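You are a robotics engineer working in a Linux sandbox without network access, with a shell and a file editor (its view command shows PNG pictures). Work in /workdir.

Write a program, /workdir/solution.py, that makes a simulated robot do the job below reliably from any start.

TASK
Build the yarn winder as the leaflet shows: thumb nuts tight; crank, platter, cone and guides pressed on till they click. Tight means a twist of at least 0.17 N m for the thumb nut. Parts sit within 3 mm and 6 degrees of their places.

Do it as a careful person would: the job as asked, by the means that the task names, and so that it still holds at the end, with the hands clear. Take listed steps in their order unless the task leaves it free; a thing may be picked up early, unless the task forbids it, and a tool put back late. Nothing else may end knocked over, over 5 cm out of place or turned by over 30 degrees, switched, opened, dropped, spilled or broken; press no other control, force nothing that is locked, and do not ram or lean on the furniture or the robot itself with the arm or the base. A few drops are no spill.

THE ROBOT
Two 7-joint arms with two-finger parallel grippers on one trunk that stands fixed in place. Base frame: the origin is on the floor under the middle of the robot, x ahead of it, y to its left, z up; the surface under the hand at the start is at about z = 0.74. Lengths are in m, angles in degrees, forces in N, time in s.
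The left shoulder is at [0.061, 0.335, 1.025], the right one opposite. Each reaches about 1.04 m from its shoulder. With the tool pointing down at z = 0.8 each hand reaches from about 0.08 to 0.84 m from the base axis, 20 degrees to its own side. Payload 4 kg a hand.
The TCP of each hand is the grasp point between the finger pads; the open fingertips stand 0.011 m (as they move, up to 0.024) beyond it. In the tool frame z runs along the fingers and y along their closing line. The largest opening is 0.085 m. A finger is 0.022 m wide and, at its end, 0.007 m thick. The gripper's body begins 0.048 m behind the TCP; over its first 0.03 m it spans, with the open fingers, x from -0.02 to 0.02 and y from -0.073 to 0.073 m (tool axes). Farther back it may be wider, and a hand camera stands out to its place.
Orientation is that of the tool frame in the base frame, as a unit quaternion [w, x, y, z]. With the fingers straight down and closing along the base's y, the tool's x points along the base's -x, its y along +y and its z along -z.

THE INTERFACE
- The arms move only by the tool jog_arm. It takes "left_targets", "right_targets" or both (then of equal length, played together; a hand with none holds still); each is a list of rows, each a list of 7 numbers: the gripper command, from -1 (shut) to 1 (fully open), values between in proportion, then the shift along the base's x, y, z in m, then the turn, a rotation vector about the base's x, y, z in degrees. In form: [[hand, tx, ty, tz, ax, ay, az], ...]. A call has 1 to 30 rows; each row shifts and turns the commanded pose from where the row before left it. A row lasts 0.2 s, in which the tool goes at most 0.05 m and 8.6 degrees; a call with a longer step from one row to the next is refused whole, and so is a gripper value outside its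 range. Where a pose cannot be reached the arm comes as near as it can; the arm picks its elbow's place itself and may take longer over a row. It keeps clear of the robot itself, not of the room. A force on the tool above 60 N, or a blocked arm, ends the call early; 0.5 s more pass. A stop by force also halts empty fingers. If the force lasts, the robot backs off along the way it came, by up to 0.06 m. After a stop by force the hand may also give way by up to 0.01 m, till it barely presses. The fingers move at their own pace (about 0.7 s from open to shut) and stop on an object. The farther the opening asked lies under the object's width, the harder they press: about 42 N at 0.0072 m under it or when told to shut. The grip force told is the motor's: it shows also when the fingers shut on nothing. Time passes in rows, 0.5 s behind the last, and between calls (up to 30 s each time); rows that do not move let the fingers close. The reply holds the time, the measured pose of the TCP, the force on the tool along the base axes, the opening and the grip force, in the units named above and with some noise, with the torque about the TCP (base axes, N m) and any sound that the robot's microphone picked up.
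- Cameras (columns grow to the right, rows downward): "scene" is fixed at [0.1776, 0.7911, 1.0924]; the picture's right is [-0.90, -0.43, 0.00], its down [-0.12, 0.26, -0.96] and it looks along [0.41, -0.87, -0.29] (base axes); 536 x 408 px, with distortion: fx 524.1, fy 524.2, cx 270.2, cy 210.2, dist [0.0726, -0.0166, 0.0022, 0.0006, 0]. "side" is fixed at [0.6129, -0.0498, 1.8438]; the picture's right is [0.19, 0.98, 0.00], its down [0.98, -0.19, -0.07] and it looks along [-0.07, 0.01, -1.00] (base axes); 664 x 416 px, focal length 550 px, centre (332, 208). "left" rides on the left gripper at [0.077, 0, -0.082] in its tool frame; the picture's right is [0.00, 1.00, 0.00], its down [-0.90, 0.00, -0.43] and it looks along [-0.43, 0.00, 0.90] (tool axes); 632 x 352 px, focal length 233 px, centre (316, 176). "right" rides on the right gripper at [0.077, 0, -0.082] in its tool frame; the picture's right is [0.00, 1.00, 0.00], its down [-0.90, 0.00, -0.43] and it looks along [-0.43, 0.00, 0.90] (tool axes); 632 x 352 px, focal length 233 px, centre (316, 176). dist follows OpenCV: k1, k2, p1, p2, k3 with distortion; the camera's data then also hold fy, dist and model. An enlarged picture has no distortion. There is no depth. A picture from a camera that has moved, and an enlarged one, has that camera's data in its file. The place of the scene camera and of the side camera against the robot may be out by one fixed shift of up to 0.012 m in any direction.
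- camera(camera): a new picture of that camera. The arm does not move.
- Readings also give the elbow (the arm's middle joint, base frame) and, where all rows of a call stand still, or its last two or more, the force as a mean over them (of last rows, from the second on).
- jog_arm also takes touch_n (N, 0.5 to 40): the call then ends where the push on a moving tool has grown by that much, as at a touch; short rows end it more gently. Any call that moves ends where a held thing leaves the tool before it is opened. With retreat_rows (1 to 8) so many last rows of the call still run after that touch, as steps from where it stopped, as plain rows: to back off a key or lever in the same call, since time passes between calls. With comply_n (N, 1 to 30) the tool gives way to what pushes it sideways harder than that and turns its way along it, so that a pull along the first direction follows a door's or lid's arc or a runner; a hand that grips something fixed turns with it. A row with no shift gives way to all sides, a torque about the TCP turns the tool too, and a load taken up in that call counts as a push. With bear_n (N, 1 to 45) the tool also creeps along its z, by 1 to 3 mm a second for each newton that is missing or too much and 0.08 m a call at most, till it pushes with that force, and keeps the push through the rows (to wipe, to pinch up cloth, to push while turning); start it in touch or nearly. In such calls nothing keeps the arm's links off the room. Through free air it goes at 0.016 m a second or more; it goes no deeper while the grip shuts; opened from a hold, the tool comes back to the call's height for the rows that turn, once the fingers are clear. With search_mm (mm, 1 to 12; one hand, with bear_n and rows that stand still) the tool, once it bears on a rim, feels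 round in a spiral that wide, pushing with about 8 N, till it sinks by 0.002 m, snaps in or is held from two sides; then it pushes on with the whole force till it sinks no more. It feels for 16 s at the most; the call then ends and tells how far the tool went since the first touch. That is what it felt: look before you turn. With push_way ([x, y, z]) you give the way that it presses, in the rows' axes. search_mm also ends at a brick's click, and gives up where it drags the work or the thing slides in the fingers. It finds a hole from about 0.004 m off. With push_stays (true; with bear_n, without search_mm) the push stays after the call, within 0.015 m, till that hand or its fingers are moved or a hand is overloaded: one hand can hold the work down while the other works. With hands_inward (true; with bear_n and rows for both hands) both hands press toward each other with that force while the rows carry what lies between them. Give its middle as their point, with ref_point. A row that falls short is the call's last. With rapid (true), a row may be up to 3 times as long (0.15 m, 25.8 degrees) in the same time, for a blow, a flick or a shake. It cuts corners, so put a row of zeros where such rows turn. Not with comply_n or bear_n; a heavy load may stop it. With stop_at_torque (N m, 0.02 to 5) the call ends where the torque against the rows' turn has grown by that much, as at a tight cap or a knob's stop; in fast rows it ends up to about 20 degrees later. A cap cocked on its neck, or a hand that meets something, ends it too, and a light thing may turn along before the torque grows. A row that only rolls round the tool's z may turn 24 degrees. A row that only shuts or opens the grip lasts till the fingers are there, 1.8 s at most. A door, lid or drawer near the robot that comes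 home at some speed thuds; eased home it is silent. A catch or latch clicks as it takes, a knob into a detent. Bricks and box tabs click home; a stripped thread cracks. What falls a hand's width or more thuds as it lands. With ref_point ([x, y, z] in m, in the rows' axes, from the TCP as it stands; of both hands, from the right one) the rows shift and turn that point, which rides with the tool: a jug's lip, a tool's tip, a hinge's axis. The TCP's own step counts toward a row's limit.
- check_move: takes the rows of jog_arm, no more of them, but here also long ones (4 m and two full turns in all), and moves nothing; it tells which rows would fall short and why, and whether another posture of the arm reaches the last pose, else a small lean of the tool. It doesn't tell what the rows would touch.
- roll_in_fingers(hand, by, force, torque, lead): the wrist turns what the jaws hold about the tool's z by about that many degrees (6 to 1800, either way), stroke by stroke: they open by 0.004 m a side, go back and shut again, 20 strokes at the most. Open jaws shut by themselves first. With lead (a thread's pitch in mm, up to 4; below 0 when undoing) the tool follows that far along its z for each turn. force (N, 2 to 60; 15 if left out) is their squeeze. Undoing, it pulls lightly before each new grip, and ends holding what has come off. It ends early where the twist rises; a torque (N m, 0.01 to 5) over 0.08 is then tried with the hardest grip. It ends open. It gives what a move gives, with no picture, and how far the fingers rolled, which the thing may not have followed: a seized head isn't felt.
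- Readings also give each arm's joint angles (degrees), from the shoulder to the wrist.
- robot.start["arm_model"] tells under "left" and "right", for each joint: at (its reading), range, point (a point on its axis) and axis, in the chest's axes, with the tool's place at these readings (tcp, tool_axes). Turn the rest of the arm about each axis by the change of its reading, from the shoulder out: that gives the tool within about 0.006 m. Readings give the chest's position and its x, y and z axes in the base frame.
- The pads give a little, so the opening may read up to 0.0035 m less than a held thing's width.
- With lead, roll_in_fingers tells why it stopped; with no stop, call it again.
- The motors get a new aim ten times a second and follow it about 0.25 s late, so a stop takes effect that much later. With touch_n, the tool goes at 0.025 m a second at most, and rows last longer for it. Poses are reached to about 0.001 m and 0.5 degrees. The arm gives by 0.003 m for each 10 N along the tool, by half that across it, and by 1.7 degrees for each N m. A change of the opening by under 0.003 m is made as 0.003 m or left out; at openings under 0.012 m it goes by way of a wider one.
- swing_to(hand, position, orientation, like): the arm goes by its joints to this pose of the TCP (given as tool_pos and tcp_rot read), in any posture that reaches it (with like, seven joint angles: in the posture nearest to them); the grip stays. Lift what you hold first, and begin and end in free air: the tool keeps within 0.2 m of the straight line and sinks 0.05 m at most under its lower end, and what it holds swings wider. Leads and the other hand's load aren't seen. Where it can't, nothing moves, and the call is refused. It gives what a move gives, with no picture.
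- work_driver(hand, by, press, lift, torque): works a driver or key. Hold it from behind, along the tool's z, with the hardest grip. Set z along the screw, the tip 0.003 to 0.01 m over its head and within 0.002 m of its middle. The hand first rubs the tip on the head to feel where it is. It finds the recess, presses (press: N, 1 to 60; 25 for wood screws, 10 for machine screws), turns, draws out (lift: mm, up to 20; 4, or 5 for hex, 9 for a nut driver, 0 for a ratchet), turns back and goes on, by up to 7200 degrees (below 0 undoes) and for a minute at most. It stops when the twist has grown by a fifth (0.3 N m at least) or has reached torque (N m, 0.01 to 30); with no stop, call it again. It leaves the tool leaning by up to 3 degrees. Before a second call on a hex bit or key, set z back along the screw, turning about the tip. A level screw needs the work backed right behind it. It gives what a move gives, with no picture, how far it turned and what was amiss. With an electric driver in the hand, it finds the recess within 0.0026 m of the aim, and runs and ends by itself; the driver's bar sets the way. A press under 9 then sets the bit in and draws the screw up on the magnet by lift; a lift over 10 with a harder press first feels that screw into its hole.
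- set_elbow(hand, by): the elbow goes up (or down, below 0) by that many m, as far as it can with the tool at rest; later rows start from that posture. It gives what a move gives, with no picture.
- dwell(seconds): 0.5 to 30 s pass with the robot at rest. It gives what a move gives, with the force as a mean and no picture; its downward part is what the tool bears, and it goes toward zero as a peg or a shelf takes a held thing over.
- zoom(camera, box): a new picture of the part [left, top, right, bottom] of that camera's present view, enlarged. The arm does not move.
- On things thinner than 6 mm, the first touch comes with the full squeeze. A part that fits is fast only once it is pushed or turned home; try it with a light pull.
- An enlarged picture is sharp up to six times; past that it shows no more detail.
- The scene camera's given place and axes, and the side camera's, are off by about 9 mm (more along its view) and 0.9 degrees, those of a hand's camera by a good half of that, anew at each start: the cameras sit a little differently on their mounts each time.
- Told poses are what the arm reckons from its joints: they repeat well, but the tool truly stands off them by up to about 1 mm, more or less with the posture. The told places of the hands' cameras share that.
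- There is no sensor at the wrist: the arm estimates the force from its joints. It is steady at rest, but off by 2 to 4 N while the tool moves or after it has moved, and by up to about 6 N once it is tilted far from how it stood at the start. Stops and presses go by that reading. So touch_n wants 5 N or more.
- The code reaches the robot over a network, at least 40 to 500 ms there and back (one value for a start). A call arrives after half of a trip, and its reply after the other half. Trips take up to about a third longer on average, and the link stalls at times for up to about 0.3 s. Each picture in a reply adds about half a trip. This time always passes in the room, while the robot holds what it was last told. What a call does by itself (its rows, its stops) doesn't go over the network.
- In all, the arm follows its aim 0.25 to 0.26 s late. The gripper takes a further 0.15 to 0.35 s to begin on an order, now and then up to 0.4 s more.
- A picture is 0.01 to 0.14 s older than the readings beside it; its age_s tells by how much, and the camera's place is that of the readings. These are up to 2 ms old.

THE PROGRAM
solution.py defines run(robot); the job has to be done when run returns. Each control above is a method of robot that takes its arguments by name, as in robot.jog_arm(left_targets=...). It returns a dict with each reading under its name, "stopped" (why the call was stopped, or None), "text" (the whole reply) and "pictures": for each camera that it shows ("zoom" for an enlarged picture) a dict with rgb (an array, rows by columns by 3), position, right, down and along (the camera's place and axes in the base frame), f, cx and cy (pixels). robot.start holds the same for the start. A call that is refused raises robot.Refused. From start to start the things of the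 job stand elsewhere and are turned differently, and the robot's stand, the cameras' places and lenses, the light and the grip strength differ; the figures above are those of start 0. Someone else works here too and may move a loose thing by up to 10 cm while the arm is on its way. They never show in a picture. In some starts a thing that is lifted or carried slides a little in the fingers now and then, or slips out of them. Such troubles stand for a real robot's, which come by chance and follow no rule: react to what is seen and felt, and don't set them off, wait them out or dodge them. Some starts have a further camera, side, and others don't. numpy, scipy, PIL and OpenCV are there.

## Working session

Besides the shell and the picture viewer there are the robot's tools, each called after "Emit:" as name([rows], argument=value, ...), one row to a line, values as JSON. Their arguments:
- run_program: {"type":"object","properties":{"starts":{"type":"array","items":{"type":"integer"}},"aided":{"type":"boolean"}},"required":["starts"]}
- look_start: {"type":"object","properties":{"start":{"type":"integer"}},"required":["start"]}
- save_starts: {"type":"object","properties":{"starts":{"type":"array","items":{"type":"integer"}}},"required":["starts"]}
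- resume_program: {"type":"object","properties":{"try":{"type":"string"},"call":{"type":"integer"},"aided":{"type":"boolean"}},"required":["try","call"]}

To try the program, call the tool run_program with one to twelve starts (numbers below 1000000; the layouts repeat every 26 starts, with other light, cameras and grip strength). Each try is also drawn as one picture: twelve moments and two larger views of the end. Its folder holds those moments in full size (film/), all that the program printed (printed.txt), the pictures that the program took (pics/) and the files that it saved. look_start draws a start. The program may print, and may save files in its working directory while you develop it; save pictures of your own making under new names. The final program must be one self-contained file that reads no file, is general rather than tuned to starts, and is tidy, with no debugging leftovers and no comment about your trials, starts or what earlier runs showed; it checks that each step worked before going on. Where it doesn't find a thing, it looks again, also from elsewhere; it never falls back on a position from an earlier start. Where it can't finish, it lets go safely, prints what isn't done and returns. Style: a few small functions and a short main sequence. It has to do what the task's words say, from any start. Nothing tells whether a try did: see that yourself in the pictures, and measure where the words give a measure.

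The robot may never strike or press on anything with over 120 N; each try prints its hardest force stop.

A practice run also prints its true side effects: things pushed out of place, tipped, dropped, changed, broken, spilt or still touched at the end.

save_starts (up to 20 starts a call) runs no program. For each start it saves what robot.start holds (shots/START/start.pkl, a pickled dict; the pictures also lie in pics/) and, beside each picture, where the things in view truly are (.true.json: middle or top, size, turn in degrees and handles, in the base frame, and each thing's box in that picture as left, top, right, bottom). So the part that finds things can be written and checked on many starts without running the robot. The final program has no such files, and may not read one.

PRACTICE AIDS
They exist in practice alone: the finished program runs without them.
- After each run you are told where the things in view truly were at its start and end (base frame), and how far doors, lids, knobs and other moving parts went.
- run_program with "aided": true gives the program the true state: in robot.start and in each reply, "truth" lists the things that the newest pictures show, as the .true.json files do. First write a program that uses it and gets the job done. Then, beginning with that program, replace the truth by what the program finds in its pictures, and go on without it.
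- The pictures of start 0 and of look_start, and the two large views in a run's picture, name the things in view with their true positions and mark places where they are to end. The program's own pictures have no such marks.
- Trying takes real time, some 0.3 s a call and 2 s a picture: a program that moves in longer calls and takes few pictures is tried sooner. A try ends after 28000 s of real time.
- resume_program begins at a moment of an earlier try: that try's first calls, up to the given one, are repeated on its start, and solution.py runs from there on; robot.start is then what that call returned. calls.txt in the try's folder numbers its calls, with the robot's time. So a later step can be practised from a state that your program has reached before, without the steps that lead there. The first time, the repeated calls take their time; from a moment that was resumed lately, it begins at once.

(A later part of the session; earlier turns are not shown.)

```bash
cd /workdir; cat src/10_geometry.py src/20_kit.py src/30_vision.py
```

```text
"""Builds the yarn winder in the order of its leaflet.

The hand cameras are calibrated on the winder's base. Each part is then found by its colour, located by
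fitting its outline, picked up, measured again in the fingers and set on its seat. A part that lies badly
is first stood up on a free spot. Poses are 4 x 4 matrices in m; the kit's drawings are in mm.
"""
from contextlib import suppress
from dataclasses import dataclass, field, replace
from functools import cache
from itertools import product

import cv2
import numpy as np
from numpy.linalg import inv, norm
from scipy.optimize import least_squares
from scipy.spatial import ConvexHull
from scipy.spatial.transform import Rotation

MM = 0.001
UP = np.array([0.0, 0.0, 1.0])


class Failure(Exception):
    """The job can't be finished."""


class Setback(Failure):
    """A step did not work out; it can be tried again."""


# ---------------------------------------------------------------- geometry

def frame(shift=(0, 0, 0), turn=(0, 0, 0)):
    """The pose with this origin and this rotation vector (degrees)."""
    pose = np.eye(4)
    pose[:3, :3] = cv2.Rodrigues(np.radians(turn))[0]
    pose[:3, 3] = shift
    return pose


def spin(degrees):
    return frame(turn=(0, 0, degrees))


def pitch(degrees):
    return frame(turn=(0, degrees, 0))


def nudged(pose, shift=(0, 0, 0), turn=(0, 0, 0)):
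    """The pose shifted, and turned about its own origin, in the axes that it is given in."""
    return frame(pose[:3, 3] + shift, turn) @ frame(-pose[:3, 3]) @ pose


def turn_between(start, end):
    return Rotation.from_matrix(end[:3, :3] @ start[:3, :3].T).as_rotvec(degrees=True)


def tilt(pose):
    return np.degrees(np.arccos(np.clip(pose[2, 2], -1, 1)))


def heading(vector):
    return np.degrees(np.arctan2(vector[1], vector[0]))


def wrapped(angle, period=360):
    return (angle + period / 2) % period - period / 2


def apply(pose, points):
    return np.asarray(points) @ pose[:3, :3].T + pose[:3, 3]


def lathe(*profile, x=0, y=0):
    """The corners of a convex body of revolution, from (radius, height) pairs in mm."""
    angles = np.linspace(0, 2 * np.pi, 36, endpoint=False)
    return MM * np.array([(x + r * np.cos(a), y + r * np.sin(a), z) for r, z in profile for a in angles])


def block(xs, ys, zs):
    return MM * np.array(list(product(xs, ys, zs)), float)


def slab(half_outline, zs):
    """The corners of a prism that is symmetric in y, from the (x, y) points of one half in mm."""
    return MM * np.array([(x, side * y, z) for x, y in half_outline for side in (-1, 1) for z in zs], float)


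class Hull:
    """A convex obstacle."""

    def __init__(self, corners):
        self.corners, self.low, self.high = corners, corners.min(0), corners.max(0)
        self.faces = np.unique(ConvexHull(corners).equations.round(5), axis=0)

    def distance(self, points):
        return (points @ self.faces[:, :3].T + self.faces[:, 3]).max(1)


def clearance(points, hulls, enough=0.04):
    """About the least distance from the points to the hulls, up to enough; below 0 inside one."""
    least, low, high = enough, points.min(0), points.max(0)
    for hull in hulls:
        if max((hull.low - high).max(), (low - hull.high).max()) < least:
            near = points[np.maximum(hull.low - points, points - hull.high).max(1) < least]
            least = hull.distance(near).min(initial=least)
    return least


def skin(solid, spacing):
    """Points spread over the surface of a convex solid."""
    points = []
    for corners in solid[ConvexHull(solid).simplices]:
        n = int(np.ptp(corners, axis=0).max() / spacing * 1.5) + 1
        points += [np.array([i, j, n - i - j]) @ corners / n for i in range(n + 1) for j in range(n + 1 - i)]
    points = np.array(points)
    kept = np.unique(np.round(points / spacing), axis=0, return_index=True)[1]
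    return np.vstack([points[kept], solid[::1 + len(solid) // 20]])

# ---------------------------------------------------------------- the kit

# Colours as ranges of hue (degrees), saturation and value, after white balance on the board.
# The upper limit of the value grows with a picture's exposure, which is higher in enlarged ones.
BOARD_RGB = np.array([100.0, 110.0, 116.0])
SLATE = (185, 215, 0.09, 0.2, 60, 999)
RED = (-14, 14, 0.40, 1, 15, 999)
BLUE = (207, 232, 0.42, 1, 15, 999)
YELLOW = (41, 62, 0.52, 1, 30, 999)
BRASS = (37, 56, 0.52, 1, 25, 999)
GLINT = (46, 70, 0.25, 1, 190, 999)
PINK = (-42, -14, 0.35, 1, 25, 999)
CREAM = (10, 80, 0, 0.24, 125, 999)
WHITE = (0, 360, 0, 0.075, 190, 999)
STEEL = (0, 360, 0, 0.075, 105, 999)
CHARCOAL = (0, 360, 0, 0.10, 0, 95)
BLACK = (0, 360, 0, 0.30, 0, 48)
BEECH = (20, 36, 0.46, 1, 50, 999)


@dataclass
class Grip:
    """Where a part is pinched: along an upright line between two heights (mm, in the part's axes)."""
    width: float
    heights: tuple
    at: tuple = (0, 0)
    spins: tuple = (90,)  # directions in which the hand may stand; a round part needs only one
    lean: int = 180  # how far the hand may lean from the line


@dataclass
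class Side:
    """The edges that show inside a part's outline, from above or from below."""
    faces: list = ()  # flat faces, each in convex pieces
    holes: list = ()


@dataclass(eq=False)
class Part:
    """A part's drawing and seat, and where it was last seen."""
    name: str
    colours: list
    body: list  # convex solids
    grips: list = ()
    seat: np.ndarray = None  # its final pose, from the middle of the base's top
    lead_in: float = 0  # how far above its seat it meets its pin or hole
    stands: list = ()  # the ways in which it lies steadily, the likeliest first
    leans: list = ()  # the other ways in which it can come to lie, unless any will do
    detail: list = None  # a finer drawing than the body, where there is one
    top: Side = field(default_factory=Side)
    bottom: Side = field(default_factory=Side)
    flanks: list = field(default_factory=list)  # solids against which the outline is not to be trusted
    paint: list = None  # pairs of colours and solids, unless it is of one colour all over; it is spotted by the first
    twin: np.ndarray = None  # a turn after which it looks much the same
    teeth: int = 0
    round: bool = True
    fastening: str = None  # "thread" or "snap"
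    play: float = 2.5 * MM  # how far above its seat it may stop before it is fastened
    pose: np.ndarray = None
    misses: list = field(default_factory=list)  # its pose and the tool's, each time that the fingers failed to take it
    fast: bool = False
    done: bool = False

    def __post_init__(self):
        self.detail = self.detail or self.body
        self.corners = np.vstack(self.body)
        self.middle = (self.corners.min(0) + self.corners.max(0)) / 2
        self.radius = norm(self.corners - self.middle, axis=1).max()
        self.skin = np.vstack([skin(solid, 8 * MM) for solid in self.body])
        self.patches = [(colours, np.vstack([skin(solid, 5 * MM) for solid in solids]))
                        for colours, solids in self.paint or [(self.colours, self.body)]]
        self.marks = self.patches[0][1]
        self.pale = bool({CREAM, STEEL} & {*self.colours})  # it does not stand out from the base


def tipped(*angles):
    return [pitch(angle) for angle in angles]


def rolled(*angles):
    return [frame(turn=(side * angle, 0, 0)) for angle in angles for side in (-1, 1)]


def place(x, y, z, angle=0):
    return frame(MM * np.array([x, y, z]), angle * UP)


def gear(name, colour, teeth, y, stands, shaft=True):
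    """A gear of module 3 with a hub and, on two of them, a shaft."""
    r = 1.5 * teeth
    tooth = slab([(r - 3.5, 2.5), (r, 1.87), (r + 2.68, 0.67)], (0, 10))
    boss = [lathe((10.5, 0), (10.5, 19.5), (10.1, 19.9))] + [lathe((6.95, 0), (6.95, 48.9), (5.9, 50))] * shaft
    wheel = [lathe((r - 3.28, 0), (r - 3.28, 10))] + [apply(spin(360 * k / teeth), tooth) for k in range(teeth)]
    upper, lower = ([solid[np.isclose(solid[:, 2], z * MM)] for solid in wheel] for z in (10, 0))
    grips = [Grip(14, (21, 49)) if shaft else Grip(21, (11, 19.5)), Grip(2 * r + 5, (0, 10))]
    return Part(name, [colour], [lathe((r + 2.3, 0), (r + 2.3, 10))] + boss, grips, place(0, y, 2), 18 * MM, stands,
                detail=wheel + boss, twin=place(0, 0, 10) @ pitch(180), teeth=teeth,
                top=Side([upper]) if shaft else Side([upper, [lathe((10.3, 19.9))]], [lathe((3.25, 19.9))]),
                bottom=Side([lower], [lathe((3.25, 0))]))


def gear_plate():
    holes = [lathe((r, 6), y=y) for y, r in ((-96, 3.8), (-42, 7.8), (55, 7.8), (96, 3.8))]
    grips = [Grip(40, (0, 6), (0, y), (90, 270)) for y in (0, -20, 20)]
    body = [block((-20, 20), (-110, 110), (0, 6))]
    return Part("gear plate", [STEEL], body, grips, place(0, -18, 22), 30 * MM,
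                tipped(0), rolled(10, 20) + tipped(-25, 25, -50, 50), twin=spin(180),
                detail=[block((-20, 20), (-110, 110), (5.8, 6))], top=Side(holes=holes), flanks=body, round=False)


def thumb_nut(name, y):
    return Part(name, [BRASS, GLINT], [lathe((12.2, 4), (12.2, 14)), lathe((7, 0), (7, 4))], [Grip(24.5, (4, 14))],
                place(0, y, 28), 14 * MM, tipped(0, 90), twin=place(0, 0, 18) @ pitch(180),
                top=Side([[lathe((12, 14))]], [lathe((3.3, 14))]),
                bottom=Side([[lathe((12, 4))], [lathe((7, 0))]], [lathe((3.3, 0))]), fastening="thread", play=8.5 * MM)


def crank():
    hub = lathe((11.9, 0), (11.9, 12.2))
    arm = slab([(-11.9, 7.4), (-6, 12.3), (49, 8.4), (52.8, 7.4), (55.1, 3.3)], (12.2, 18.7))
    knob = lathe((4.3, 18.7), (9.7, 35.4), (9.15, 47.7), (7.1, 49.8), x=45.4)
    grips = [Grip(67, (12, 18.5), (21.6, 0), (90, 270)), Grip(24, (2, 18), spins=(0, 180)),
             Grip(19.2, (33, 48), (45.4, 0), range(0, 360, 30)), Grip(24, (1, 10), spins=(90, 270))]
    return Part("crank", [CHARCOAL, BLACK, BEECH], [hub, arm, knob], grips, place(0, -60, 40, -90), 12 * MM,
                rolled(90), paint=[([CHARCOAL, BLACK], [hub, arm]), ([BEECH], [knob])],
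                round=False, fastening="snap", play=5 * MM)


def platter():
    body = [lathe((30.3, 14), (30.3, 19), (29.3, 20)), lathe((9, 20), (9, 36), (8, 38)), lathe((12, 0), (12, 14))]
    grips = [Grip(18, (21, 36)), Grip(60.5, (14, 20)), Grip(24, (1, 13))]
    return Part("platter", [CREAM, WHITE], body, grips, place(0, 37, 40), 12 * MM, tipped(0, 141),
                twin=place(0, 0, 34) @ pitch(180), top=Side([[lathe((29.6, 19.8))], [lathe((8, 38))]]),
                bottom=Side([[lathe((29.2, 14))], [lathe((11.3, 0))]], [lathe((7.3, 0))]), fastening="snap", play=5 * MM)


def winding_cone():
    body = [lathe((19.1, 0), (19.1, 18.5)), lathe((18.5, 18.5), (13.3, 81.2)),
            lathe((13.3, 81.2), (15.6, 86), (14.8, 87.8), (13.6, 90.1))]
    return Part("winding cone", [PINK], body, [Grip(32, (52, 87)), Grip(36, (20, 50))], place(0, 37, 60), 18 * MM,
                tipped(92, 0), fastening="snap", play=5 * MM)


def yarn_guide(name, x):
    head = [lathe((4.95, 97), (8, 102.5), (8, 105.7), (7.4, 106.8)), lathe((5.9, 86.2), (8, 89.2), (8, 92.1), (4.95, 97))]
    grips = [Grip(16, (88, 105), lean=50), Grip(8, (45, 80))]
    return Part(name, [CREAM, STEEL], head + [lathe((4, 0), (4, 86.2))], grips, place(x, 122, -12), 12 * MM,
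                tipped(87.5, 0), paint=[([CREAM, STEEL], head)], fastening="snap", play=5 * MM)


def kit():
    """The parts in the order of the leaflet."""
    return [gear("idler gear", YELLOW, 14, -2.5, tipped(0, 90), shaft=False),
            gear("small gear", RED, 12, 37, tipped(0, 108)),
            gear("large gear", BLUE, 24, -60, tipped(0, 129)),
            gear_plate(), thumb_nut("left thumb nut", 78), thumb_nut("right thumb nut", -114),
            crank(), platter(), winding_cone(), yarn_guide("far yarn guide", 36), yarn_guide("near yarn guide", -36)]


BASE = Part("base", [CREAM, WHITE], [block((-59.8, 59.8), (-139.8, 139.8), (-1, -0.8))], round=False,
            top=Side(holes=[lathe((4.6, -0.5), x=x, y=122) for x in (-36, 36)]), flanks=[block((-60, 60), (-140, 140), (-16, -1))])

# What stands round the base, from the middle of its top.
TABLE_Z, BOARD_Z = -26 * MM, -16 * MM
LETTERING = block((-54, -41), (-55, 35), (0,))
BOARD = block((-115, 185), (-430, 430), (-60, -16))
LEAFLET = MM * np.array([(x, y, z) for x, z in ((184, -26), (372, 242), (400, 242), (400, -26)) for y in (-220, 220)])
PRINT = MM * np.array([(x, y, z) for x, z in ((228, 25), (385, 242)) for y in (-300, 300)])  # where its pictures may be
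FIXTURES = [Hull(solid) for solid in (
    BOARD,
    block((-700, 400), (-900, 900), (-90, -26)),  # table
    block((-60, 60), (-140, 140), (-20, 0)),  # base
    block((-115, 55), (-605, -505), (-30, -4)),  # tray
    block((-37, -13), (-362, -354), (-20, -4)),  # the crank's rest
    *[block((110, 160), (y - 7, y + 7), (-20, -4)) for y in (-81, 65)],  # the plate's rests
    *[lathe((12, -20), (12, 0), x=95, y=y) for y in (-375, 375)],  # the guides' holders
    *[lathe((4, -5), (4, 20), y=y) for y in (-60, -2.5, 37)],  # pins
    *[lathe((r, -5), (r, z), y=y) for y in (-114, 78) for r, z in ((7, 22), (3, 42))],  # studs
)]
# ---------------------------------------------------------------- seeing

class View:
    """A picture from a hand's camera, placed and balanced with what is known of that camera."""

    def __init__(self, picture, hand, opening, masked=True):
        self.picture, self.hand, self.opening = picture, hand, opening
        self.told = inv(hand.bench) @ camera_pose(picture)
        self.pose = self.told @ hand.mount
        self.tool = self.told @ inv(hand.camera)
        self.f, self.centre = picture["f"], np.array([picture["cx"], picture["cy"]]) - 0.5
        self.size = np.array(picture["rgb"].shape[1::-1])
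        self.rgb = self.cleaned(picture["rgb"])
        self.hsv = cv2.cvtColor(self.rgb, cv2.COLOR_RGB2HSV)
        self.fingers = self.silhouette(fingers(opening) * masked, self.tool)
        self.fingers = cv2.dilate(self.fingers, np.ones((int(self.f / 100) * 2 + 1,) * 2))
        self.masks, self.explained, self.exposure = {}, np.zeros_like(self.fingers), 1
        board = self.hsv[..., 2][self.mask(SLATE) > 0]
        self.exposure = max(np.median(board) / BOARD_RGB.max(), 1) if len(board) > self.size.prod() / 20 else 1.5

    def cleaned(self, raw):
        """The picture in balanced colours, with highlights mended and the base's lettering painted over."""
        rgb = raw * self.hand.gain.astype(np.float32)
        rgb = cv2.GaussianBlur(np.where(raw > 248, rgb.max(2, keepdims=True), rgb), (0, 0), 0.7)
        letters = self.silhouette([LETTERING], np.eye(4)) & (rgb.min(2) > 0.7 * rgb.max(2))
        brush = np.ones((min(int(0.007 * self.scale(LETTERING.mean(0))), 30) * 2 + 1,) * 2)
        return np.where(letters[..., None], cv2.morphologyEx(rgb, cv2.MORPH_CLOSE, brush), rgb)

    def renewed(self, masked=True):
        return View(self.picture, self.hand, self.opening, masked)

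    def project(self, points):
        local = apply(inv(self.pose), points)
        return self.f * local[..., :2] / np.maximum(local[..., 2:], 0.01) + self.centre

    def at_height(self, pixel, z):
        ray = self.pose[:3, :3] @ np.append((pixel - self.centre) / self.f, 1)
        return self.pose[:3, 3] + ray * (z - self.pose[2, 3]) / ray[2]

    def scale(self, point):
        """Pixels a metre at this point."""
        return self.f / max(apply(inv(self.pose), point)[2], 0.01)

    def shows(self, pixels):
        """Which pixels are inside the picture and not behind the fingers."""
        inside = ((pixels > 3) & (pixels < self.size - 4)).all(-1)
        return inside & (read(self.fingers, pixels) == 0)

    def polygon(self, points):
        """The outline of a convex solid, in sixteenths of a pixel."""
        return cv2.convexHull(np.round(16 * np.clip(self.project(points), -1e4, 1e4)).astype(np.int32))

    def silhouette(self, solids, pose):
        image = np.zeros(self.size[::-1], np.uint8)
        for solid in solids:
            cv2.fillConvexPoly(image, self.polygon(apply(pose, solid)), 1, shift=4)
        return image

    def explain(self, areas, solids):
        """Start afresh for the next part: mark these areas and the edges of these solids as not its own."""
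        self.masks, self.explained = {}, self.silhouette(areas, np.eye(4))
        for solid in solids:
            cv2.polylines(self.explained, [self.polygon(solid)], True, 1, max(int(2 * MM * self.scale(solid[0])), 2), shift=4)

    def mask(self, *colours):
        if colours not in self.masks:
            h, s, v = cv2.split(self.hsv)
            found = [((h - h0) % 360 <= h1 - h0) & (s >= s0) & (s <= s1) & (v >= v0) & (v <= v1 * self.exposure)
                     for h0, h1, s0, s1, v0, v1 in colours]
            self.masks[colours] = (np.any(found, 0) & (self.fingers == 0)).astype(np.float32)
        return self.masks[colours]


def camera_pose(picture):
    axes = np.column_stack([picture[axis] for axis in ("right", "down", "along")])
    return frame(picture["position"], Rotation.from_matrix(axes).as_rotvec(degrees=True))


def read(image, pixels):
    columns, rows = np.moveaxis(np.round(np.clip(pixels, 0, np.array(image.shape[1::-1]) - 1)).astype(int), -1, 0)
    return image[rows, columns]


def rim(view, solid):
    """Points round a convex solid's silhouette, and the outward normals there in the picture."""
    pixels = view.project(solid)
    first = cv2.convexHull(pixels.astype(np.float32), returnPoints=False)[:, 0]
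    second = np.roll(first, -1)
    sides = pixels[second] - pixels[first]
    lengths = norm(sides, axis=1) + 1e-9
    ends = np.cumsum(lengths)
    along = np.linspace(0, ends[-1], int(np.clip(ends[-1] / 3, 8, 300)), endpoint=False)
    k = np.searchsorted(ends, along, side="right")
    share = ((ends[k] - along) / lengths[k])[:, None]
    return share * solid[first[k]] + (1 - share) * solid[second[k]], sides[k, ::-1] * (1, -1) / lengths[k, None]


def contour(view, pose, solids, others):
    """The points of the solids' common outline that the others don't cover, with their normals."""
    points, normals = map(np.vstack, zip(*[rim(view, apply(pose, solid)) for solid in solids]))
    outer = read(view.silhouette(solids + others, pose), view.project(points) + 1.6 * normals) == 0
    return points[outer], normals[outer]


def behind_base(view, points):
    eye, heights = view.pose[:3, 3], points[:, 2:]
    level = points + (eye - points) * heights / np.minimum(heights - eye[2], -MM)  # where the sight lines pass its top
    return (points[:, 2] < -3 * MM) & (np.abs(level[:, :2]) < BASE.corners.max(0)[:2] + MM).all(1)


def outline(view, part, pose, fine=True):
    """The visible points of a part's outline, faces and holes, with normals that point out of its material."""
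    found = [contour(view, pose, part.detail if fine else part.body, part.flanks)]
    sight = apply(inv(pose), view.pose[:3, 3]) - part.middle
    if fine and abs(sight[2]) > 0.45 * norm(sight):
        side, sign = (part.top, 1) if sight[2] > 0 else (part.bottom, -1)
        for face in side.faces:
            nearer = [solid for solid in part.body if (sign * (solid - face[0][0]))[:, 2].max() > MM]
            found.append(contour(view, pose, face, nearer))
        found += 2 * [(points, -normals) for points, normals in (rim(view, apply(pose, hole)) for hole in side.holes)]
    points, normals = map(np.vstack, zip(*found))
    shown = view.shows(view.project(points)) & ~(behind_base(view, points) & (fine and part is not BASE))
    return points[shown], normals[shown]


def edges(view, part, points, normals, reach):
    """The pixel within reach (m) of each outline point where the part's edge is, and how clear that edge is."""
    reach = max(reach * view.scale(points.mean(0)), 1.5)
    step = max(reach / 10, 0.5)
    n, pad = int(reach / step), 4
    offsets = step * np.arange(-n - pad, n + pad + 1)
    pixels = view.project(points)
    x, y = np.float32(pixels[:, None] + normals[:, None] * offsets[:, None]).transpose(2, 0, 1)
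    colour, own = (cv2.remap(image, x, y, cv2.INTER_LINEAR, borderMode=cv2.BORDER_REPLICATE)
                   for image in (view.rgb, view.mask(*part.colours)))
    change = norm(np.gradient(colour, axis=1), axis=2) * 2
    span = np.arange(pad, pad + 2 * n + 1)
    ending = np.mean([own[:, span - k] - own[:, span + k] for k in range(1, pad + 1)], 0)
    clarity = change[:, span] / (change[:, span] + 25) * (0.3 + np.clip(ending, -0.2, 0.7))
    best = np.argmax(clarity * np.exp(-0.5 * (offsets[span] / reach) ** 2), 1)
    index = np.arange(len(best))
    before, peak, after = (change[index, span[best] + k] for k in (-1, 0, 1))
    shift = offsets[span[best]] + step * np.clip(0.5 * (after - before) / np.maximum(2 * peak - before - after, 1e-3), -1, 1)
    found = pixels + normals * shift[:, None]
    return found, np.minimum(clarity[index, best] / 0.25, 1) * view.shows(found)


def refine(part, pose, views, reaches=(3, 2, 1.5, 1, 1), slack=(20, 30), fine=True):
    """Move a pose till the part's outline lies on the edges in the views. Slack is its doubt in mm and degrees."""
    guess, middle = pose, frame(part.middle)
    doubt = np.concatenate([np.broadcast_to(slack[0], 3) * MM, np.radians(np.broadcast_to(slack[1], 3))])
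    for reach in MM * np.array(reaches):
        centred = pose @ middle
        rows = [np.diag(1 / doubt)]
        wanted = [np.concatenate([(guess @ middle - centred)[:3, 3], np.radians(turn_between(pose, guess))]) / doubt]
        for view in views:
            points, normals = outline(view, part, pose, fine)
            if len(points) < 8:
                continue
            found, weights = edges(view, part, points, normals, reach)
            pixels, scale = view.project(points), view.scale(centred[:3, 3])
            miss = ((found - pixels) * normals).sum(1)
            slope = np.column_stack([normals, -((pixels - view.centre) * normals).sum(1) / view.f]) @ view.pose[:3, :3].T
            slope *= view.f / apply(inv(view.pose), points)[:, 2:]
            weights = np.sqrt(weights / (1 + (miss / max(reach * scale / 3, 0.6)) ** 2)) / 2
            rows.append(np.hstack([slope, np.cross(points - centred[:3, 3], slope)]) * weights[:, None])
            wanted.append(miss * weights)
        change = np.linalg.lstsq(np.vstack(rows), np.concatenate(wanted), rcond=None)[0]
        pose = nudged(centred, change[:3], np.degrees(change[3:])) @ inv(middle)
    return pose


def agreement(part, pose, views):
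    """The share of the part's visible outline that the views bear out; 0 if they hardly show it."""
    hits, total = [], 0
    for view in views:
        points, normals = outline(view, part, pose)
        if len(points) >= 8:
            found, weights = edges(view, part, points, normals, 1.5 * MM)
            near = norm(found - view.project(points), axis=1) < max(0.6 * MM * view.scale(points.mean(0)), 1.1)
            hits.extend((np.minimum(2 * weights, 1) * near)[read(view.explained, found) == 0])
            total += len(points)
    return np.sum(hits) / max(len(hits), 0.7 * total, 30)
```

```bash
cd /workdir; cat src/40_hand.py src/50_calib.py src/60_search.py
```

```text
# ---------------------------------------------------------------- the arms

DOWN = pitch(180)
FULL_OPENING = 85
BASE_GUESS = (0.6, 0, 0.766)  # where the first look goes: ahead on the table
UPPER_ARM, FOREARM, WRIST_TO_TCP = 0.4208, 0.3143, 0.309


def fingertip(opening):
    """How far the fingertips stand beyond the TCP (mm); they swing back as they open."""
    return np.sqrt(57 ** 2 - (opening / 2 - 5.5) ** 2) - 33


def fingers(opening):
    """The pads and links of both fingers, in the tool's axes."""
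    y, z = opening / 2, fingertip(opening)
    pad = [(y, z), (y + 7, z), (y + 13, z - 8), (y + 14, z - 38), (y, z - 38)]
    link = [(y, z - 37), (y + 29, z - 44), (y + 35, z - 56), (65 + y / 5, -80), (min(y, 14), -80), (min(y, 18), -58)]
    return [MM * np.array([(x, side * y, z) for x in (-width, width) for y, z in shape])
            for width, shape in ((11, pad), (15, link)) for side in (-1, 1)]


@cache
def hand_skin(opening):
    """Points on the fingers, the palm, the cameras and the wrist."""
    body = [block((-20, 20), (-35, 35), (-100, -48)), block((-53, 0), (-20, 20), (-120, -78)),
            block((50, 97), (-14, 14), (-115, -80)), block((0, 75), (-46, 46), (-165, -135))]
    wrist = lathe((39, -95), (47, -350))
    solids = zip(fingers(opening) + body + [wrist], [5, 5] + [10] * 6 + [20])
    return np.vstack([skin(solid, spacing * MM) for solid, spacing in solids])


class Hand:
    """One arm with its gripper and camera. Its poses are in the bench's axes, which calibration puts on the base."""

    def __init__(self, robot, name):
        self.robot, self.name, self.reading = robot, name, robot.start
        self.side = 1 if name == "left" else -1
        self.signs = np.array([-self.side, 1, self.side, 1, self.side, 1, self.side])
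        self.bench = frame(BASE_GUESS)
        self.wide = robot.start["pictures"][name]
        self.camera = inv(self.bench @ self.pose) @ camera_pose(self.wide)
        self.mount, self.gain = np.eye(4), np.ones(3)  # what calibration adds to the camera's told data
        self.grip, self.aim = 1.0, self.bench @ self.pose  # what the hand was last told, in the robot's axes
        self.load, self.hold = None, None  # the part in the fingers, and how it is held
        self.clicked = False

    def __getitem__(self, key):
        return self.reading[f"{self.name}_{key}"]

    @property
    def pose(self):
        turn = Rotation.from_quat(np.roll(self["tcp_rot"], -1)).as_rotvec(degrees=True)
        return inv(self.bench) @ frame(self["tool_pos"], turn)

    @property
    def opening(self):
        return self["opening"] / MM

    @property
    def holding(self):
        return self.load is not None and self.opening > 0.4 * self.hold.width

    @property
    def shoulder(self):
        return inv(self.bench) @ frame((0.06, 0.33 * self.side, 1.025))

    def call(self, control, **arguments):
        """Work one of the robot's controls. Returns why it ended early, if it did."""
        try:
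            self.reading = getattr(self.robot, control)(**arguments)
        except self.robot.Refused as refusal:
            raise Setback(f"{control} was refused: {refusal}") from None
        self.clicked |= any(sound in str(self.reading.get("heard")) for sound in ("snap", "click"))
        stopped = self.reading["stopped"] or ("out of reach" if "out of reach" in self.reading["text"] else None)
        if stopped or control == "roll_in_fingers":
            self.aim = self.bench @ self.pose
        return stopped

    def posture(self, poses):
        """The joint angles for a pose, or for a stack of them, with the elbow straight up."""
        poses = inv(self.shoulder) @ poses
        x, y, z = (poses[..., :3, 3] - WRIST_TO_TCP * poses[..., :3, 2]).T
        bend = np.arccos(np.clip((x * x + y * y + z * z - UPPER_ARM ** 2 - FOREARM ** 2) / (2 * UPPER_ARM * FOREARM), -1, 1))
        lift = np.arctan2(np.hypot(x, y), z) - np.arctan2(FOREARM * np.sin(bend), UPPER_ARM + FOREARM * np.cos(bend))
        undone = Rotation.from_euler("YZ", -np.array([lift + bend, np.arctan2(y, x)]).T).as_matrix()
        across, closing, along = (undone @ poses[..., :3, :3]).T
        wrist = np.arctan2(along[1], along[0]), np.arccos(np.clip(along[2], -1, 1)), np.arctan2(-closing[2], across[2])
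        return np.degrees([np.arctan2(y, x), lift, 0 * x, bend, *wrist]).T

    def pose_at(self, angles):
        a = angles
        elbow = self.shoulder @ spin(a[0]) @ pitch(a[1]) @ frame(UPPER_ARM * UP, a[2] * UP) @ pitch(a[3])
        return elbow @ frame(FOREARM * UP, a[4] * UP) @ pitch(a[5]) @ frame(WRIST_TO_TCP * UP, (a[6] + 180) * UP)

    def strain(self, poses):
        """0 for an easy pose; more across the middle, toward the joints' limits and a straight wrist; infinite beyond."""
        angles = self.posture(poses).T
        inward, (bend, twist, flex, roll) = -self.side * angles[0], np.abs(angles[3:])
        excess = np.array([(45 - bend) / 29, (bend - 120) / 20, (twist - 70) / 70, (35 - flex) / 25, (flex - 97) / 15,
                           (roll - 125) / 35, (inward - 55) / 17, (-self.side * poses[..., 1, 3] - 0.08) / 0.2])
        return np.where(excess.max(0) > 1, np.inf, np.sum(np.maximum(excess, 0) ** 2, 0) + (roll / 400) ** 2)

    def lifted(self, pose, level):
        """The pose raised to this level, and drawn toward the shoulder as far as the arm's reach needs."""
        rise, inward = max(level - pose[2, 3], 0) * UP, (self.shoulder - pose)[:3, 3] * (1, 1, 0)
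        poses = np.array([nudged(pose, rise + share * inward) for share in np.arange(0, 0.3, 0.015)])
        _, _, _, bend, _, flex, _ = self.posture(poses).T
        return poses[np.argmax((bend > 14) & (flex < 114))]

    def swing(self, start, end):
        """Go from one posture to another through free air: by the joints or, if that is refused, in small steps."""
        aim = self.bench @ self.pose_at(end)
        orientation = np.roll(Rotation.from_matrix(aim[:3, :3]).as_quat(), 1)
        try:
            stopped = self.call("swing_to", hand=self.name, position=aim[:3, 3].tolist(), orientation=orientation.tolist(),
                                like=(end * self.signs).tolist())
        except Setback:
            stopped = self.jog(*map(self.pose_at, np.linspace(start, end, 7)[1:]), stride=0.02)
        if stopped:
            raise Setback(f"the {self.name} arm was stopped: {stopped}")
        self.aim = aim

    def jog(self, *path, stride=0.03, pause=0, **options):
        """Move along straight lines through the poses. Returns why the arm stopped early, if it did."""
        rows, aims = [], [self.aim] + [self.bench @ pose for pose in path]
        for start, end in zip(aims, aims[1:]):
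            shift, turn = (end - start)[:3, 3], turn_between(start, end)
            count = int(max(norm(shift) / stride, norm(turn) / 8)) + 1
            rows += [[self.grip, *(shift / count).tolist(), *(turn / count).tolist()]] * count
        rows += [[self.grip] + [0.0] * 6] * pause
        for k in range(0, len(rows), 30):
            if stopped := self.call("jog_arm", **{f"{self.name}_targets": rows[k:k + 30]}, **options):
                return stopped
        self.aim = aims[-1]

    def move(self, *path, **options):
        """A jog that is to meet nothing."""
        if stopped := self.jog(*path, **options):
            raise Setback(f"the {self.name} arm was stopped: {stopped}")

    def open_to(self, opening):
        self.grip = float(np.clip(2 * opening / FULL_OPENING - 1, -1, 1))
        self.jog(pause=2)

    def view(self, point=None, radius=None):
        """A picture at rest; with a point, enlarged. It is placed by the tool's reading, which is what moves go by."""
        if point is None:
            picture = self.robot.camera(camera=self.name)["pictures"][self.name]
        else:
            picture = self.robot.zoom(camera=self.name, box=self.box(point, radius))["pictures"]["zoom"]
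        picture["position"] = (self.bench @ self.pose @ self.camera)[:3, 3]
        return View(picture, self, self.opening)

    def box(self, point, radius):
        """The part of the camera's picture that shows this radius round a point."""
        size = np.array(self.wide["rgb"].shape[1::-1])
        x, y, z = apply(inv(self.pose @ self.camera @ self.mount), point)
        centre = self.wide["f"] * np.array([x, y]) / z + (self.wide["cx"], self.wide["cy"])
        half = size / 2 * np.clip(2 * self.wide["f"] * radius * norm([x, y, z]) / z ** 2 / size[1], 0.2, 1)
        corner = np.clip(centre - half, 0, size - 2 * half)
        return np.round([*corner, *(corner + 2 * half)]).astype(int).tolist()

    def aimed(self, point, distance, roll, lean):
        """The pose from which the camera sees a point clear of the fingers. Lean is away from the shoulder."""
        pose = spin(heading(point - self.shoulder[:3, 3])) @ pitch(-lean) @ spin(roll) @ DOWN
        return frame(point - apply(pose @ self.camera, distance * np.array([0, -0.17, 0.985]))) @ pose
# ---------------------------------------------------------------- calibration

PADS = Part("pads", [BLACK], [block((-9.6, 9.6), (42.45 * side, 50.7 * side), (-27, 10.27)) for side in (-1, 1)],
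            flanks=[block((-6, 12), (44 * side, 60 * side), (-40, 2)) for side in (-1, 1)])


def spot_base(view):
    """The base's pose from a bright oblong with a dark surround in a plan of the picture, or None."""
    cell, size = 4 * MM, 260
    plan_pose = frame(view.at_height(view.centre, 0)) @ frame(cell * np.array([-size / 2, -size / 2, 0]))
    cells = np.dstack([*np.indices((size, size)), np.zeros((size, size))])
    plan = read(view.rgb.min(2), view.project(apply(plan_pose, cell * cells))).astype(np.float32)
    across = cell * (cells[:80, :80] - (39.5, 39.5, 0))
    found = []
    for angle in range(-90, 90, 3):
        beyond = (np.abs(apply(spin(-angle), across))[..., :2] - (0.06, 0.14)).max(2)
        inner, border = beyond < 0, (beyond >= 0) & (beyond < 0.015)
        contrast = cv2.filter2D(plan, -1, np.float32(inner / inner.sum() - border / border.sum()))
        i, j = np.unravel_index(contrast.argmax(), contrast.shape)
        found.append((contrast.max(), angle, plan_pose @ frame(cell * np.array([i - 0.5, j - 0.5, 0])) @ spin(angle)))
    pose = max(found, key=lambda item: item[:2])[2]
    balance(view.hand, [view], pose)
    view = view.renewed()
    pose = refine(BASE, pose, [view], (8, 6, 4, 3, 2, 2))
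    holes = np.array([hole.mean(0) for hole in BASE.top.holes])
    pose = min(pose, pose @ spin(180), key=lambda p: read(view.rgb, view.project(apply(p, holes))).sum())
    return frame(pose[:3, 3]) @ spin(heading(pose[:, 0])) if agreement(BASE, pose, [view]) > 0.6 else None


def balance(hand, views, base_pose=np.eye(4)):
    """Set a camera's white balance by the board beside the base."""
    grid = np.array(list(product(np.linspace(-0.1, 0.1, 21), np.linspace(0.16, 0.3, 8), [BOARD_Z])))
    points = apply(base_pose, np.vstack([grid, grid * (1, -1, 1)]))
    colours = np.vstack([read(v.picture["rgb"], v.project(points))[v.shows(v.project(points))] for v in views])
    if len(colours) > 20:
        hand.gain = BOARD_RGB / np.maximum(np.median(colours, 0), 1)


def spot_pads(hand, views):
    """Shift a camera's place till the drawn pads cover the dark shapes that stay the same in all its views."""
    view = views[0].renewed(masked=False)
    brightest = cv2.GaussianBlur(np.max([v.hsv[..., 2] for v in views], 0), (0, 0), 1.5)
    points, normals = outline(view, PADS, view.tool)
    shifts = MM * np.array(list(product(np.arange(-12, 12.1, 1.5), repeat=3)))
    pixels = view.project(points - (shifts @ view.pose[:3, :3].T)[:, None])
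    contrast = np.log(read(brightest, pixels + 2 * normals) / (read(brightest, pixels - 2 * normals) + 1) + 0.1)
    hand.mount = hand.mount @ frame(shifts[contrast.sum(1).argmax()])


def calibrate(hand, views):
    """Find how the camera sits on its mount, and where the bench is, from the open fingers and the base in several views."""
    balance(hand, views)
    spot_pads(hand, views)
    for reach in (5, 3, 2, 1.5, 1):
        seen = []
        for view in views:
            bare, view = view.renewed(masked=False), view.renewed()
            own = refine(BASE, np.eye(4), [view], (14, 10, 6, 3), (10, 2)) if reach > 3 else np.eye(4)
            for picture, part, pose in ((view, BASE, own), (bare, PADS, view.tool)):
                points, normals = outline(picture, part, pose)
                if len(points) >= 8:
                    found = edges(picture, part, points, normals, reach * MM * (0.6 if part is PADS else 1))
                    seen.append((view, part, apply(inv(pose), points), normals, *found))

        def changes(x):
            return frame(x[:3] * MM, x[3:6]), frame(x[6:9] * MM, x[9] * UP)

        def misses(x):
            mount, bench = changes(x)
            rows = [0.02 * x]
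            for view, part, points, normals, found, weights in seen:
                view.pose = view.told @ hand.mount @ mount
                pixels = view.project(apply(view.tool if part is PADS else bench, points))
                rows.append(((pixels - found) * normals).sum(1) * weights)
            return np.concatenate(rows)

        mount, bench = changes(least_squares(misses, np.zeros(10), loss="soft_l1", f_scale=0.3).x)
        hand.mount, hand.bench = hand.mount @ mount, hand.bench @ bench
    return [view.renewed() for view in views]


# ---------------------------------------------------------------- finding the parts

LEVEL = (0.05, 0.05, 30)  # the doubt about the turn of a thing that stands flat
CELL = 6 * MM
DIRECTIONS = 12


def support(points):
    """The height of what lies under each point: base, board or table. Their very edges don't count."""
    over = [(np.minimum(points - solid.min(0), solid.max(0) - points)[..., :2] > 3 * MM).all(-1) for solid in (BASE.corners, BOARD)]
    return np.select(over, [0, BOARD_Z], TABLE_Z)


def hulls(parts):
    return [Hull(apply(part.pose, solid)) for part in parts for solid in part.body]


def spot_leaflet(views):
    """The leaflet as an obstacle, placed sideways by the stretch where its lower margin is seen."""
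    line = MM * np.array([(212, y, -3) for y in range(-350, 351, 5)])
    votes = sum((read(view.mask(CREAM, STEEL), view.project(line)) - 0.4) * view.shows(view.project(line)) for view in views)
    middle = line[np.convolve(np.sign(votes), np.ones(85), "same").argmax()]
    return Hull(LEAFLET + middle * (0, 1, 0))


def haunts(part, views, taken):
    """The points of a grid over the working area that have the part's colour in most of the views that show them."""
    grid = np.mgrid[-0.3:0.33:CELL, -0.58:0.6:CELL, TABLE_Z + CELL / 2:0.125:CELL].reshape(3, -1).T
    shown, coloured = np.zeros((2, len(grid)))
    for view in views:
        pixels, size = view.project(grid), int(CELL * view.scale(view.at_height(view.centre, 0))) | 1
        mask = cv2.morphologyEx(view.mask(*part.patches[0][0]), cv2.MORPH_OPEN, np.ones((3, 3)))
        clear = view.shows(pixels) & (read(view.silhouette([PRINT], np.eye(4)), pixels) == 0)
        shown += clear
        coloured += clear * read(cv2.dilate(mask, np.ones((size, size))), pixels)
    grid = grid[(coloured >= 2) & (coloured > 0.7 * shown)]
    for hull in taken:
        grid = grid[hull.distance(grid) > 3 * MM]
    return grid


def edge_map(view, part):
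    """For each outward direction, how clearly an edge of the part runs near each pixel."""
    size = int(CELL * view.scale(view.at_height(view.centre, 0))) | 1
    own = 0.65 * size * cv2.GaussianBlur(view.mask(*part.colours), (0, 0), size / 2)
    across, down = (cv2.Sobel(np.dstack([view.rgb, own]), -1, 1 - k, k, scale=0.25) for k in (0, 1))
    layers = []
    for angle in np.linspace(0, 2 * np.pi, DIRECTIONS, endpoint=False).astype(np.float32):
        out, along = across * np.cos(angle) + down * np.sin(angle), down * np.cos(angle) - across * np.sin(angle)
        change = norm(out[..., :3], axis=2) - 1.5 * norm(along[..., :3], axis=2)
        clarity = np.clip((change - 6) / 20, 0, 1) * np.clip((0.7 if part.pale else 0.3) - out[..., 3], 0.1, 1) * (1 - view.explained)
        layers.append(0.6 * cv2.blur(cv2.dilate(clarity, np.ones((size, size))), (size, size)) + 0.4 * np.clip(-out[..., 3], 0, 1))
    return np.dstack(layers).astype(np.float16)


def thinned(points, count):
    return points[::1 + len(points) // count]


def scan(part, turn, spots, maps):
    """The best score and pose of the part, turned thus, with its coloured middle at one of these neighbouring spots."""
    pose = frame(spots.mean(0) - apply(turn, part.marks.mean(0))) @ turn
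    shifts, floors = spots - spots.mean(0), support(spots)
    height = apply(pose, part.corners)[:, 2].min() + shifts[:, 2] - floors
    afloat = np.where(floors == 0, np.abs(height - 0.022) / 0.05, np.maximum(-height / 0.012, height / 0.02))
    shifts, afloat = shifts[afloat < 1], afloat[afloat < 1]
    fills = np.array([np.mean([read(view.mask(*colours), view.project(apply(pose, thinned(marks, 12)) + shifts[:, None])).mean(1)
                               for colours, marks in part.patches], 0) for view, _ in maps])
    scores, kept = -0.15 * afloat ** 2, np.flatnonzero(fills.mean(0) > 0.35)
    if not len(kept):
        return 0, pose
    for k, (view, edge) in enumerate(maps):
        points, normals = (thinned(values, 30) for values in outline(view, part, pose, False))
        if len(points) >= 8:
            layers = np.round(np.arctan2(normals[:, 1], normals[:, 0]) / (2 * np.pi) * DIRECTIONS).astype(int) % DIRECTIONS
            columns, rows = np.clip(view.project(points + shifts[kept, None]) + 0.5, 0, view.size - 1).astype(int).T
            scores[kept] += edge[rows.T, columns.T, layers].mean(1, float) * fills[k, kept] ** 0.5 / len(maps)
        kept = kept[np.argsort(-scores[kept])[:100 if k else None]]
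    return scores.max(), frame(shifts[scores.argmax()]) @ pose


def circle(radius, step=9 * MM):
    """Angles all round, so that points at this radius lie about a step apart."""
    return np.linspace(0, 360, int(2 * np.pi * radius / step) + 1, endpoint=False)


def tumbles(part):
    """Turns that bring each side of a part to the top."""
    return [pitch(slope) @ spin(angle) for slope in np.linspace(0, 180, int(np.pi * part.radius / 0.009) + 4)
            for angle in circle(0 if part.round else part.radius * np.sin(np.radians(slope)), 14 * MM)]


def guesses(part, rests, views, taken):
    """The likeliest few rough poses: the part is tried in these ways, turned all round, wherever its colour shows."""
    spots, found, best = haunts(part, views, taken), [], []
    maps = {view: edge_map(view, part) for view in views}
    tiles = np.unique(np.round(spots[:, :2] / 0.14), axis=0, return_inverse=True)[1].ravel()
    for here in (spots[tiles == tile] for tile in np.unique(tiles)):
        near = [(view, maps[view]) for view in showing(here, views)[:3]]
        for rest in rests if len(near) > 1 else ():
            reach = part.radius * np.sin(np.radians(tilt(rest))) if part.round else part.radius
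            found += [scan(part, spin(angle) @ rest, here, near) for angle in circle(reach, 8 * MM)]
    for score, pose in sorted(found, key=lambda guess: -guess[0]):
        gaps = np.array([apart(part, pose, other) for other in best if abs(tilt(other) - tilt(pose)) < 25])
        if score > 0.15 and len(best) < 30 and np.all(gaps > part.radius / 3) and np.sum(gaps < 2 * part.radius) < 4:
            best.append(pose)
    note('scan', len(spots), len(np.unique(tiles)))
    return best


def colour_match(part, pose, views):
    """How well the part's colours fill its silhouette and, where they stand out from the base, end at its outline."""
    scores = []
    for view, (colours, marks) in product(views, part.patches):
        mask, pixels = view.mask(*colours), view.project(apply(pose, marks))
        shown = view.shows(pixels)
        if shown.mean() > 0.6:
            middle = pixels.mean(0)
            hull = cv2.convexHull(np.float32(pixels))[:, 0] - middle
            ring = np.vstack([hull + (np.roll(hull, 1, 0) - hull) * share for share in (0, 0.33, 0.67)])
            ring += ring / (norm(ring, axis=1)[:, None] + 1e-9) * 4 * MM * view.scale(pose[:3, 3])
            around = mask * (1 - (view.silhouette(BASE.flanks, np.eye(4)) | view.explained)) if part.pale else mask
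            inner = middle + 0.9 * (pixels[shown] - middle)
            scores.append(read(mask, inner).mean() - read(around, middle + ring).mean())
    return np.sum(scores) / (len(scores) + 0.3)


def hollowness(part, pose, views):
    """How much darker than their rims the holes are that would show at this pose, from 0 to 1."""
    scores = []
    for view in views:
        for hole in (part.top if apply(inv(pose), view.pose[:3, 3])[2] > part.middle[2] else part.bottom).holes:
            rings = (apply(pose, hole.mean(0) + size * (hole - hole.mean(0))) for size in (0.5, 1.35))
            inside, outside = (read(view.hsv[..., 2], view.project(ring)).mean() for ring in rings)
            scores.append(np.clip(4 * (1 - inside / (outside + 1)), 0, 1))
    return np.sum(scores) / max(len(scores), 1)


def showing(points, views):
    """The five views, at most, that show these points largest."""
    views = [view for view in views if view.shows(view.project(points)).mean() > 0.6]
    return sorted(views, key=lambda view: norm(view.pose[:3, 3] - points.mean(0)) / view.f)[:5]


def fit(part, pose, views):
    """Refine a rough pose, with a gear's teeth turned to where the views show them."""
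    views, turn = showing(apply(pose, part.marks), views), LEVEL if tilt(pose) < 1 else 30
    pose = refine(part, pose, views, (7, 5, 4, 3), (20, 0.1 if part.teeth else turn), fine=False)
    for _ in range(2 if part.teeth else 0):
        turned = [pose @ spin(angle) for angle in np.linspace(-180, 180, 8, endpoint=False) / part.teeth]
        pose = refine(part, max(turned, key=lambda p: agreement(part, p, views)), views, (3, 2, 2), (20, turn))
    return refine(part, pose, views, slack=(20, turn))


def sunk(part, pose):
    """How deep a pose puts the part into what lies under it."""
    corners = apply(pose, part.corners)
    return (np.minimum(support(corners), part.seat[2, 3] if tilt(pose) < 15 else 0) - corners[:, 2]).max()


def credit(part, pose, views, obstacles):
    """How well a pose fits the views; less if the part would float or be sunk, or was missed there."""
    views = showing(apply(pose, part.marks), views)
    misfit = max(sunk(part, pose), clearance(apply(pose, part.skin), obstacles))
    missed = sum(apart(part, pose, before) < 5 * MM for before, _ in part.misses)
    score = agreement(part, pose, views) * np.clip(colour_match(part, pose, views) / 0.75, 0, 1) ** 0.5
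    if part.twin is not None:
        score += 0.12 * (hollowness(part, pose, views) - hollowness(part, pose @ part.twin, views))
    return score - max(misfit - 1.5 * MM, 0) / 0.02 - 0.08 * missed - 0.03 * (tilt(pose) > 1)


def settle(part, guess, views, obstacles):
    """Fit a guess, also free to tilt and turned into its twin, and fit the best once more. Returns credit and pose."""
    def rated(guesses):
        poses = [fit(part, pose, views) for pose in guesses]
        return [(credit(part, pose, views, obstacles), pose) for pose in poses]

    found = rated([guess] + [guess @ pitch(2)] * bool(tilt(guess) < 1))
    if part.twin is not None:
        found += rated([found[0][1] @ part.twin])
    score, pose = max(found, key=lambda item: item[0])
    return max([(score, pose)] + rated([pose] * bool(0.35 < score < 0.85)), key=lambda item: item[0])


def search(bench, part, views, least):
    """The pose that best explains the views, or None: as last known, else as the part stands steadily, else any."""
    obstacles, taken = bench.obstacles(but=part), hulls(bench.others(but=part))
    straight = BASE.body + [hull.corners for hull in hulls(other for other in bench.others(but=part) if not other.round)]
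    for view in views:
        view.explain([bench.leaflet.corners] * part.pale, straight * part.pale)
    best, found = least, None
    for rests in (None, part.stands, part.leans or tumbles(part)):
        for guess in guesses(part, rests, views, taken) if rests else [part.pose] * (part.pose is not None):
            score, pose = settle(part, guess, views, obstacles)
            if score > best and clearance(apply(pose, part.marks.mean(0))[None], taken) > 0:
                best, found = score, pose
        if best > 0.75:
            break
    note('search', part.name, found, 'hint' if rests is None else 'stands' if rests is part.stands else 'any', best)
    return found


def apart(part, pose, other):
    """How far two poses of a part lie from each other, at the worst of its ends; a round part's spin doesn't count."""
    ends = np.outer((part.corners[:, 2].min(), part.corners[:, 2].max()), UP) if part.round else part.corners
    return norm(apply(pose, ends) - apply(other, ends), axis=1).max()
```

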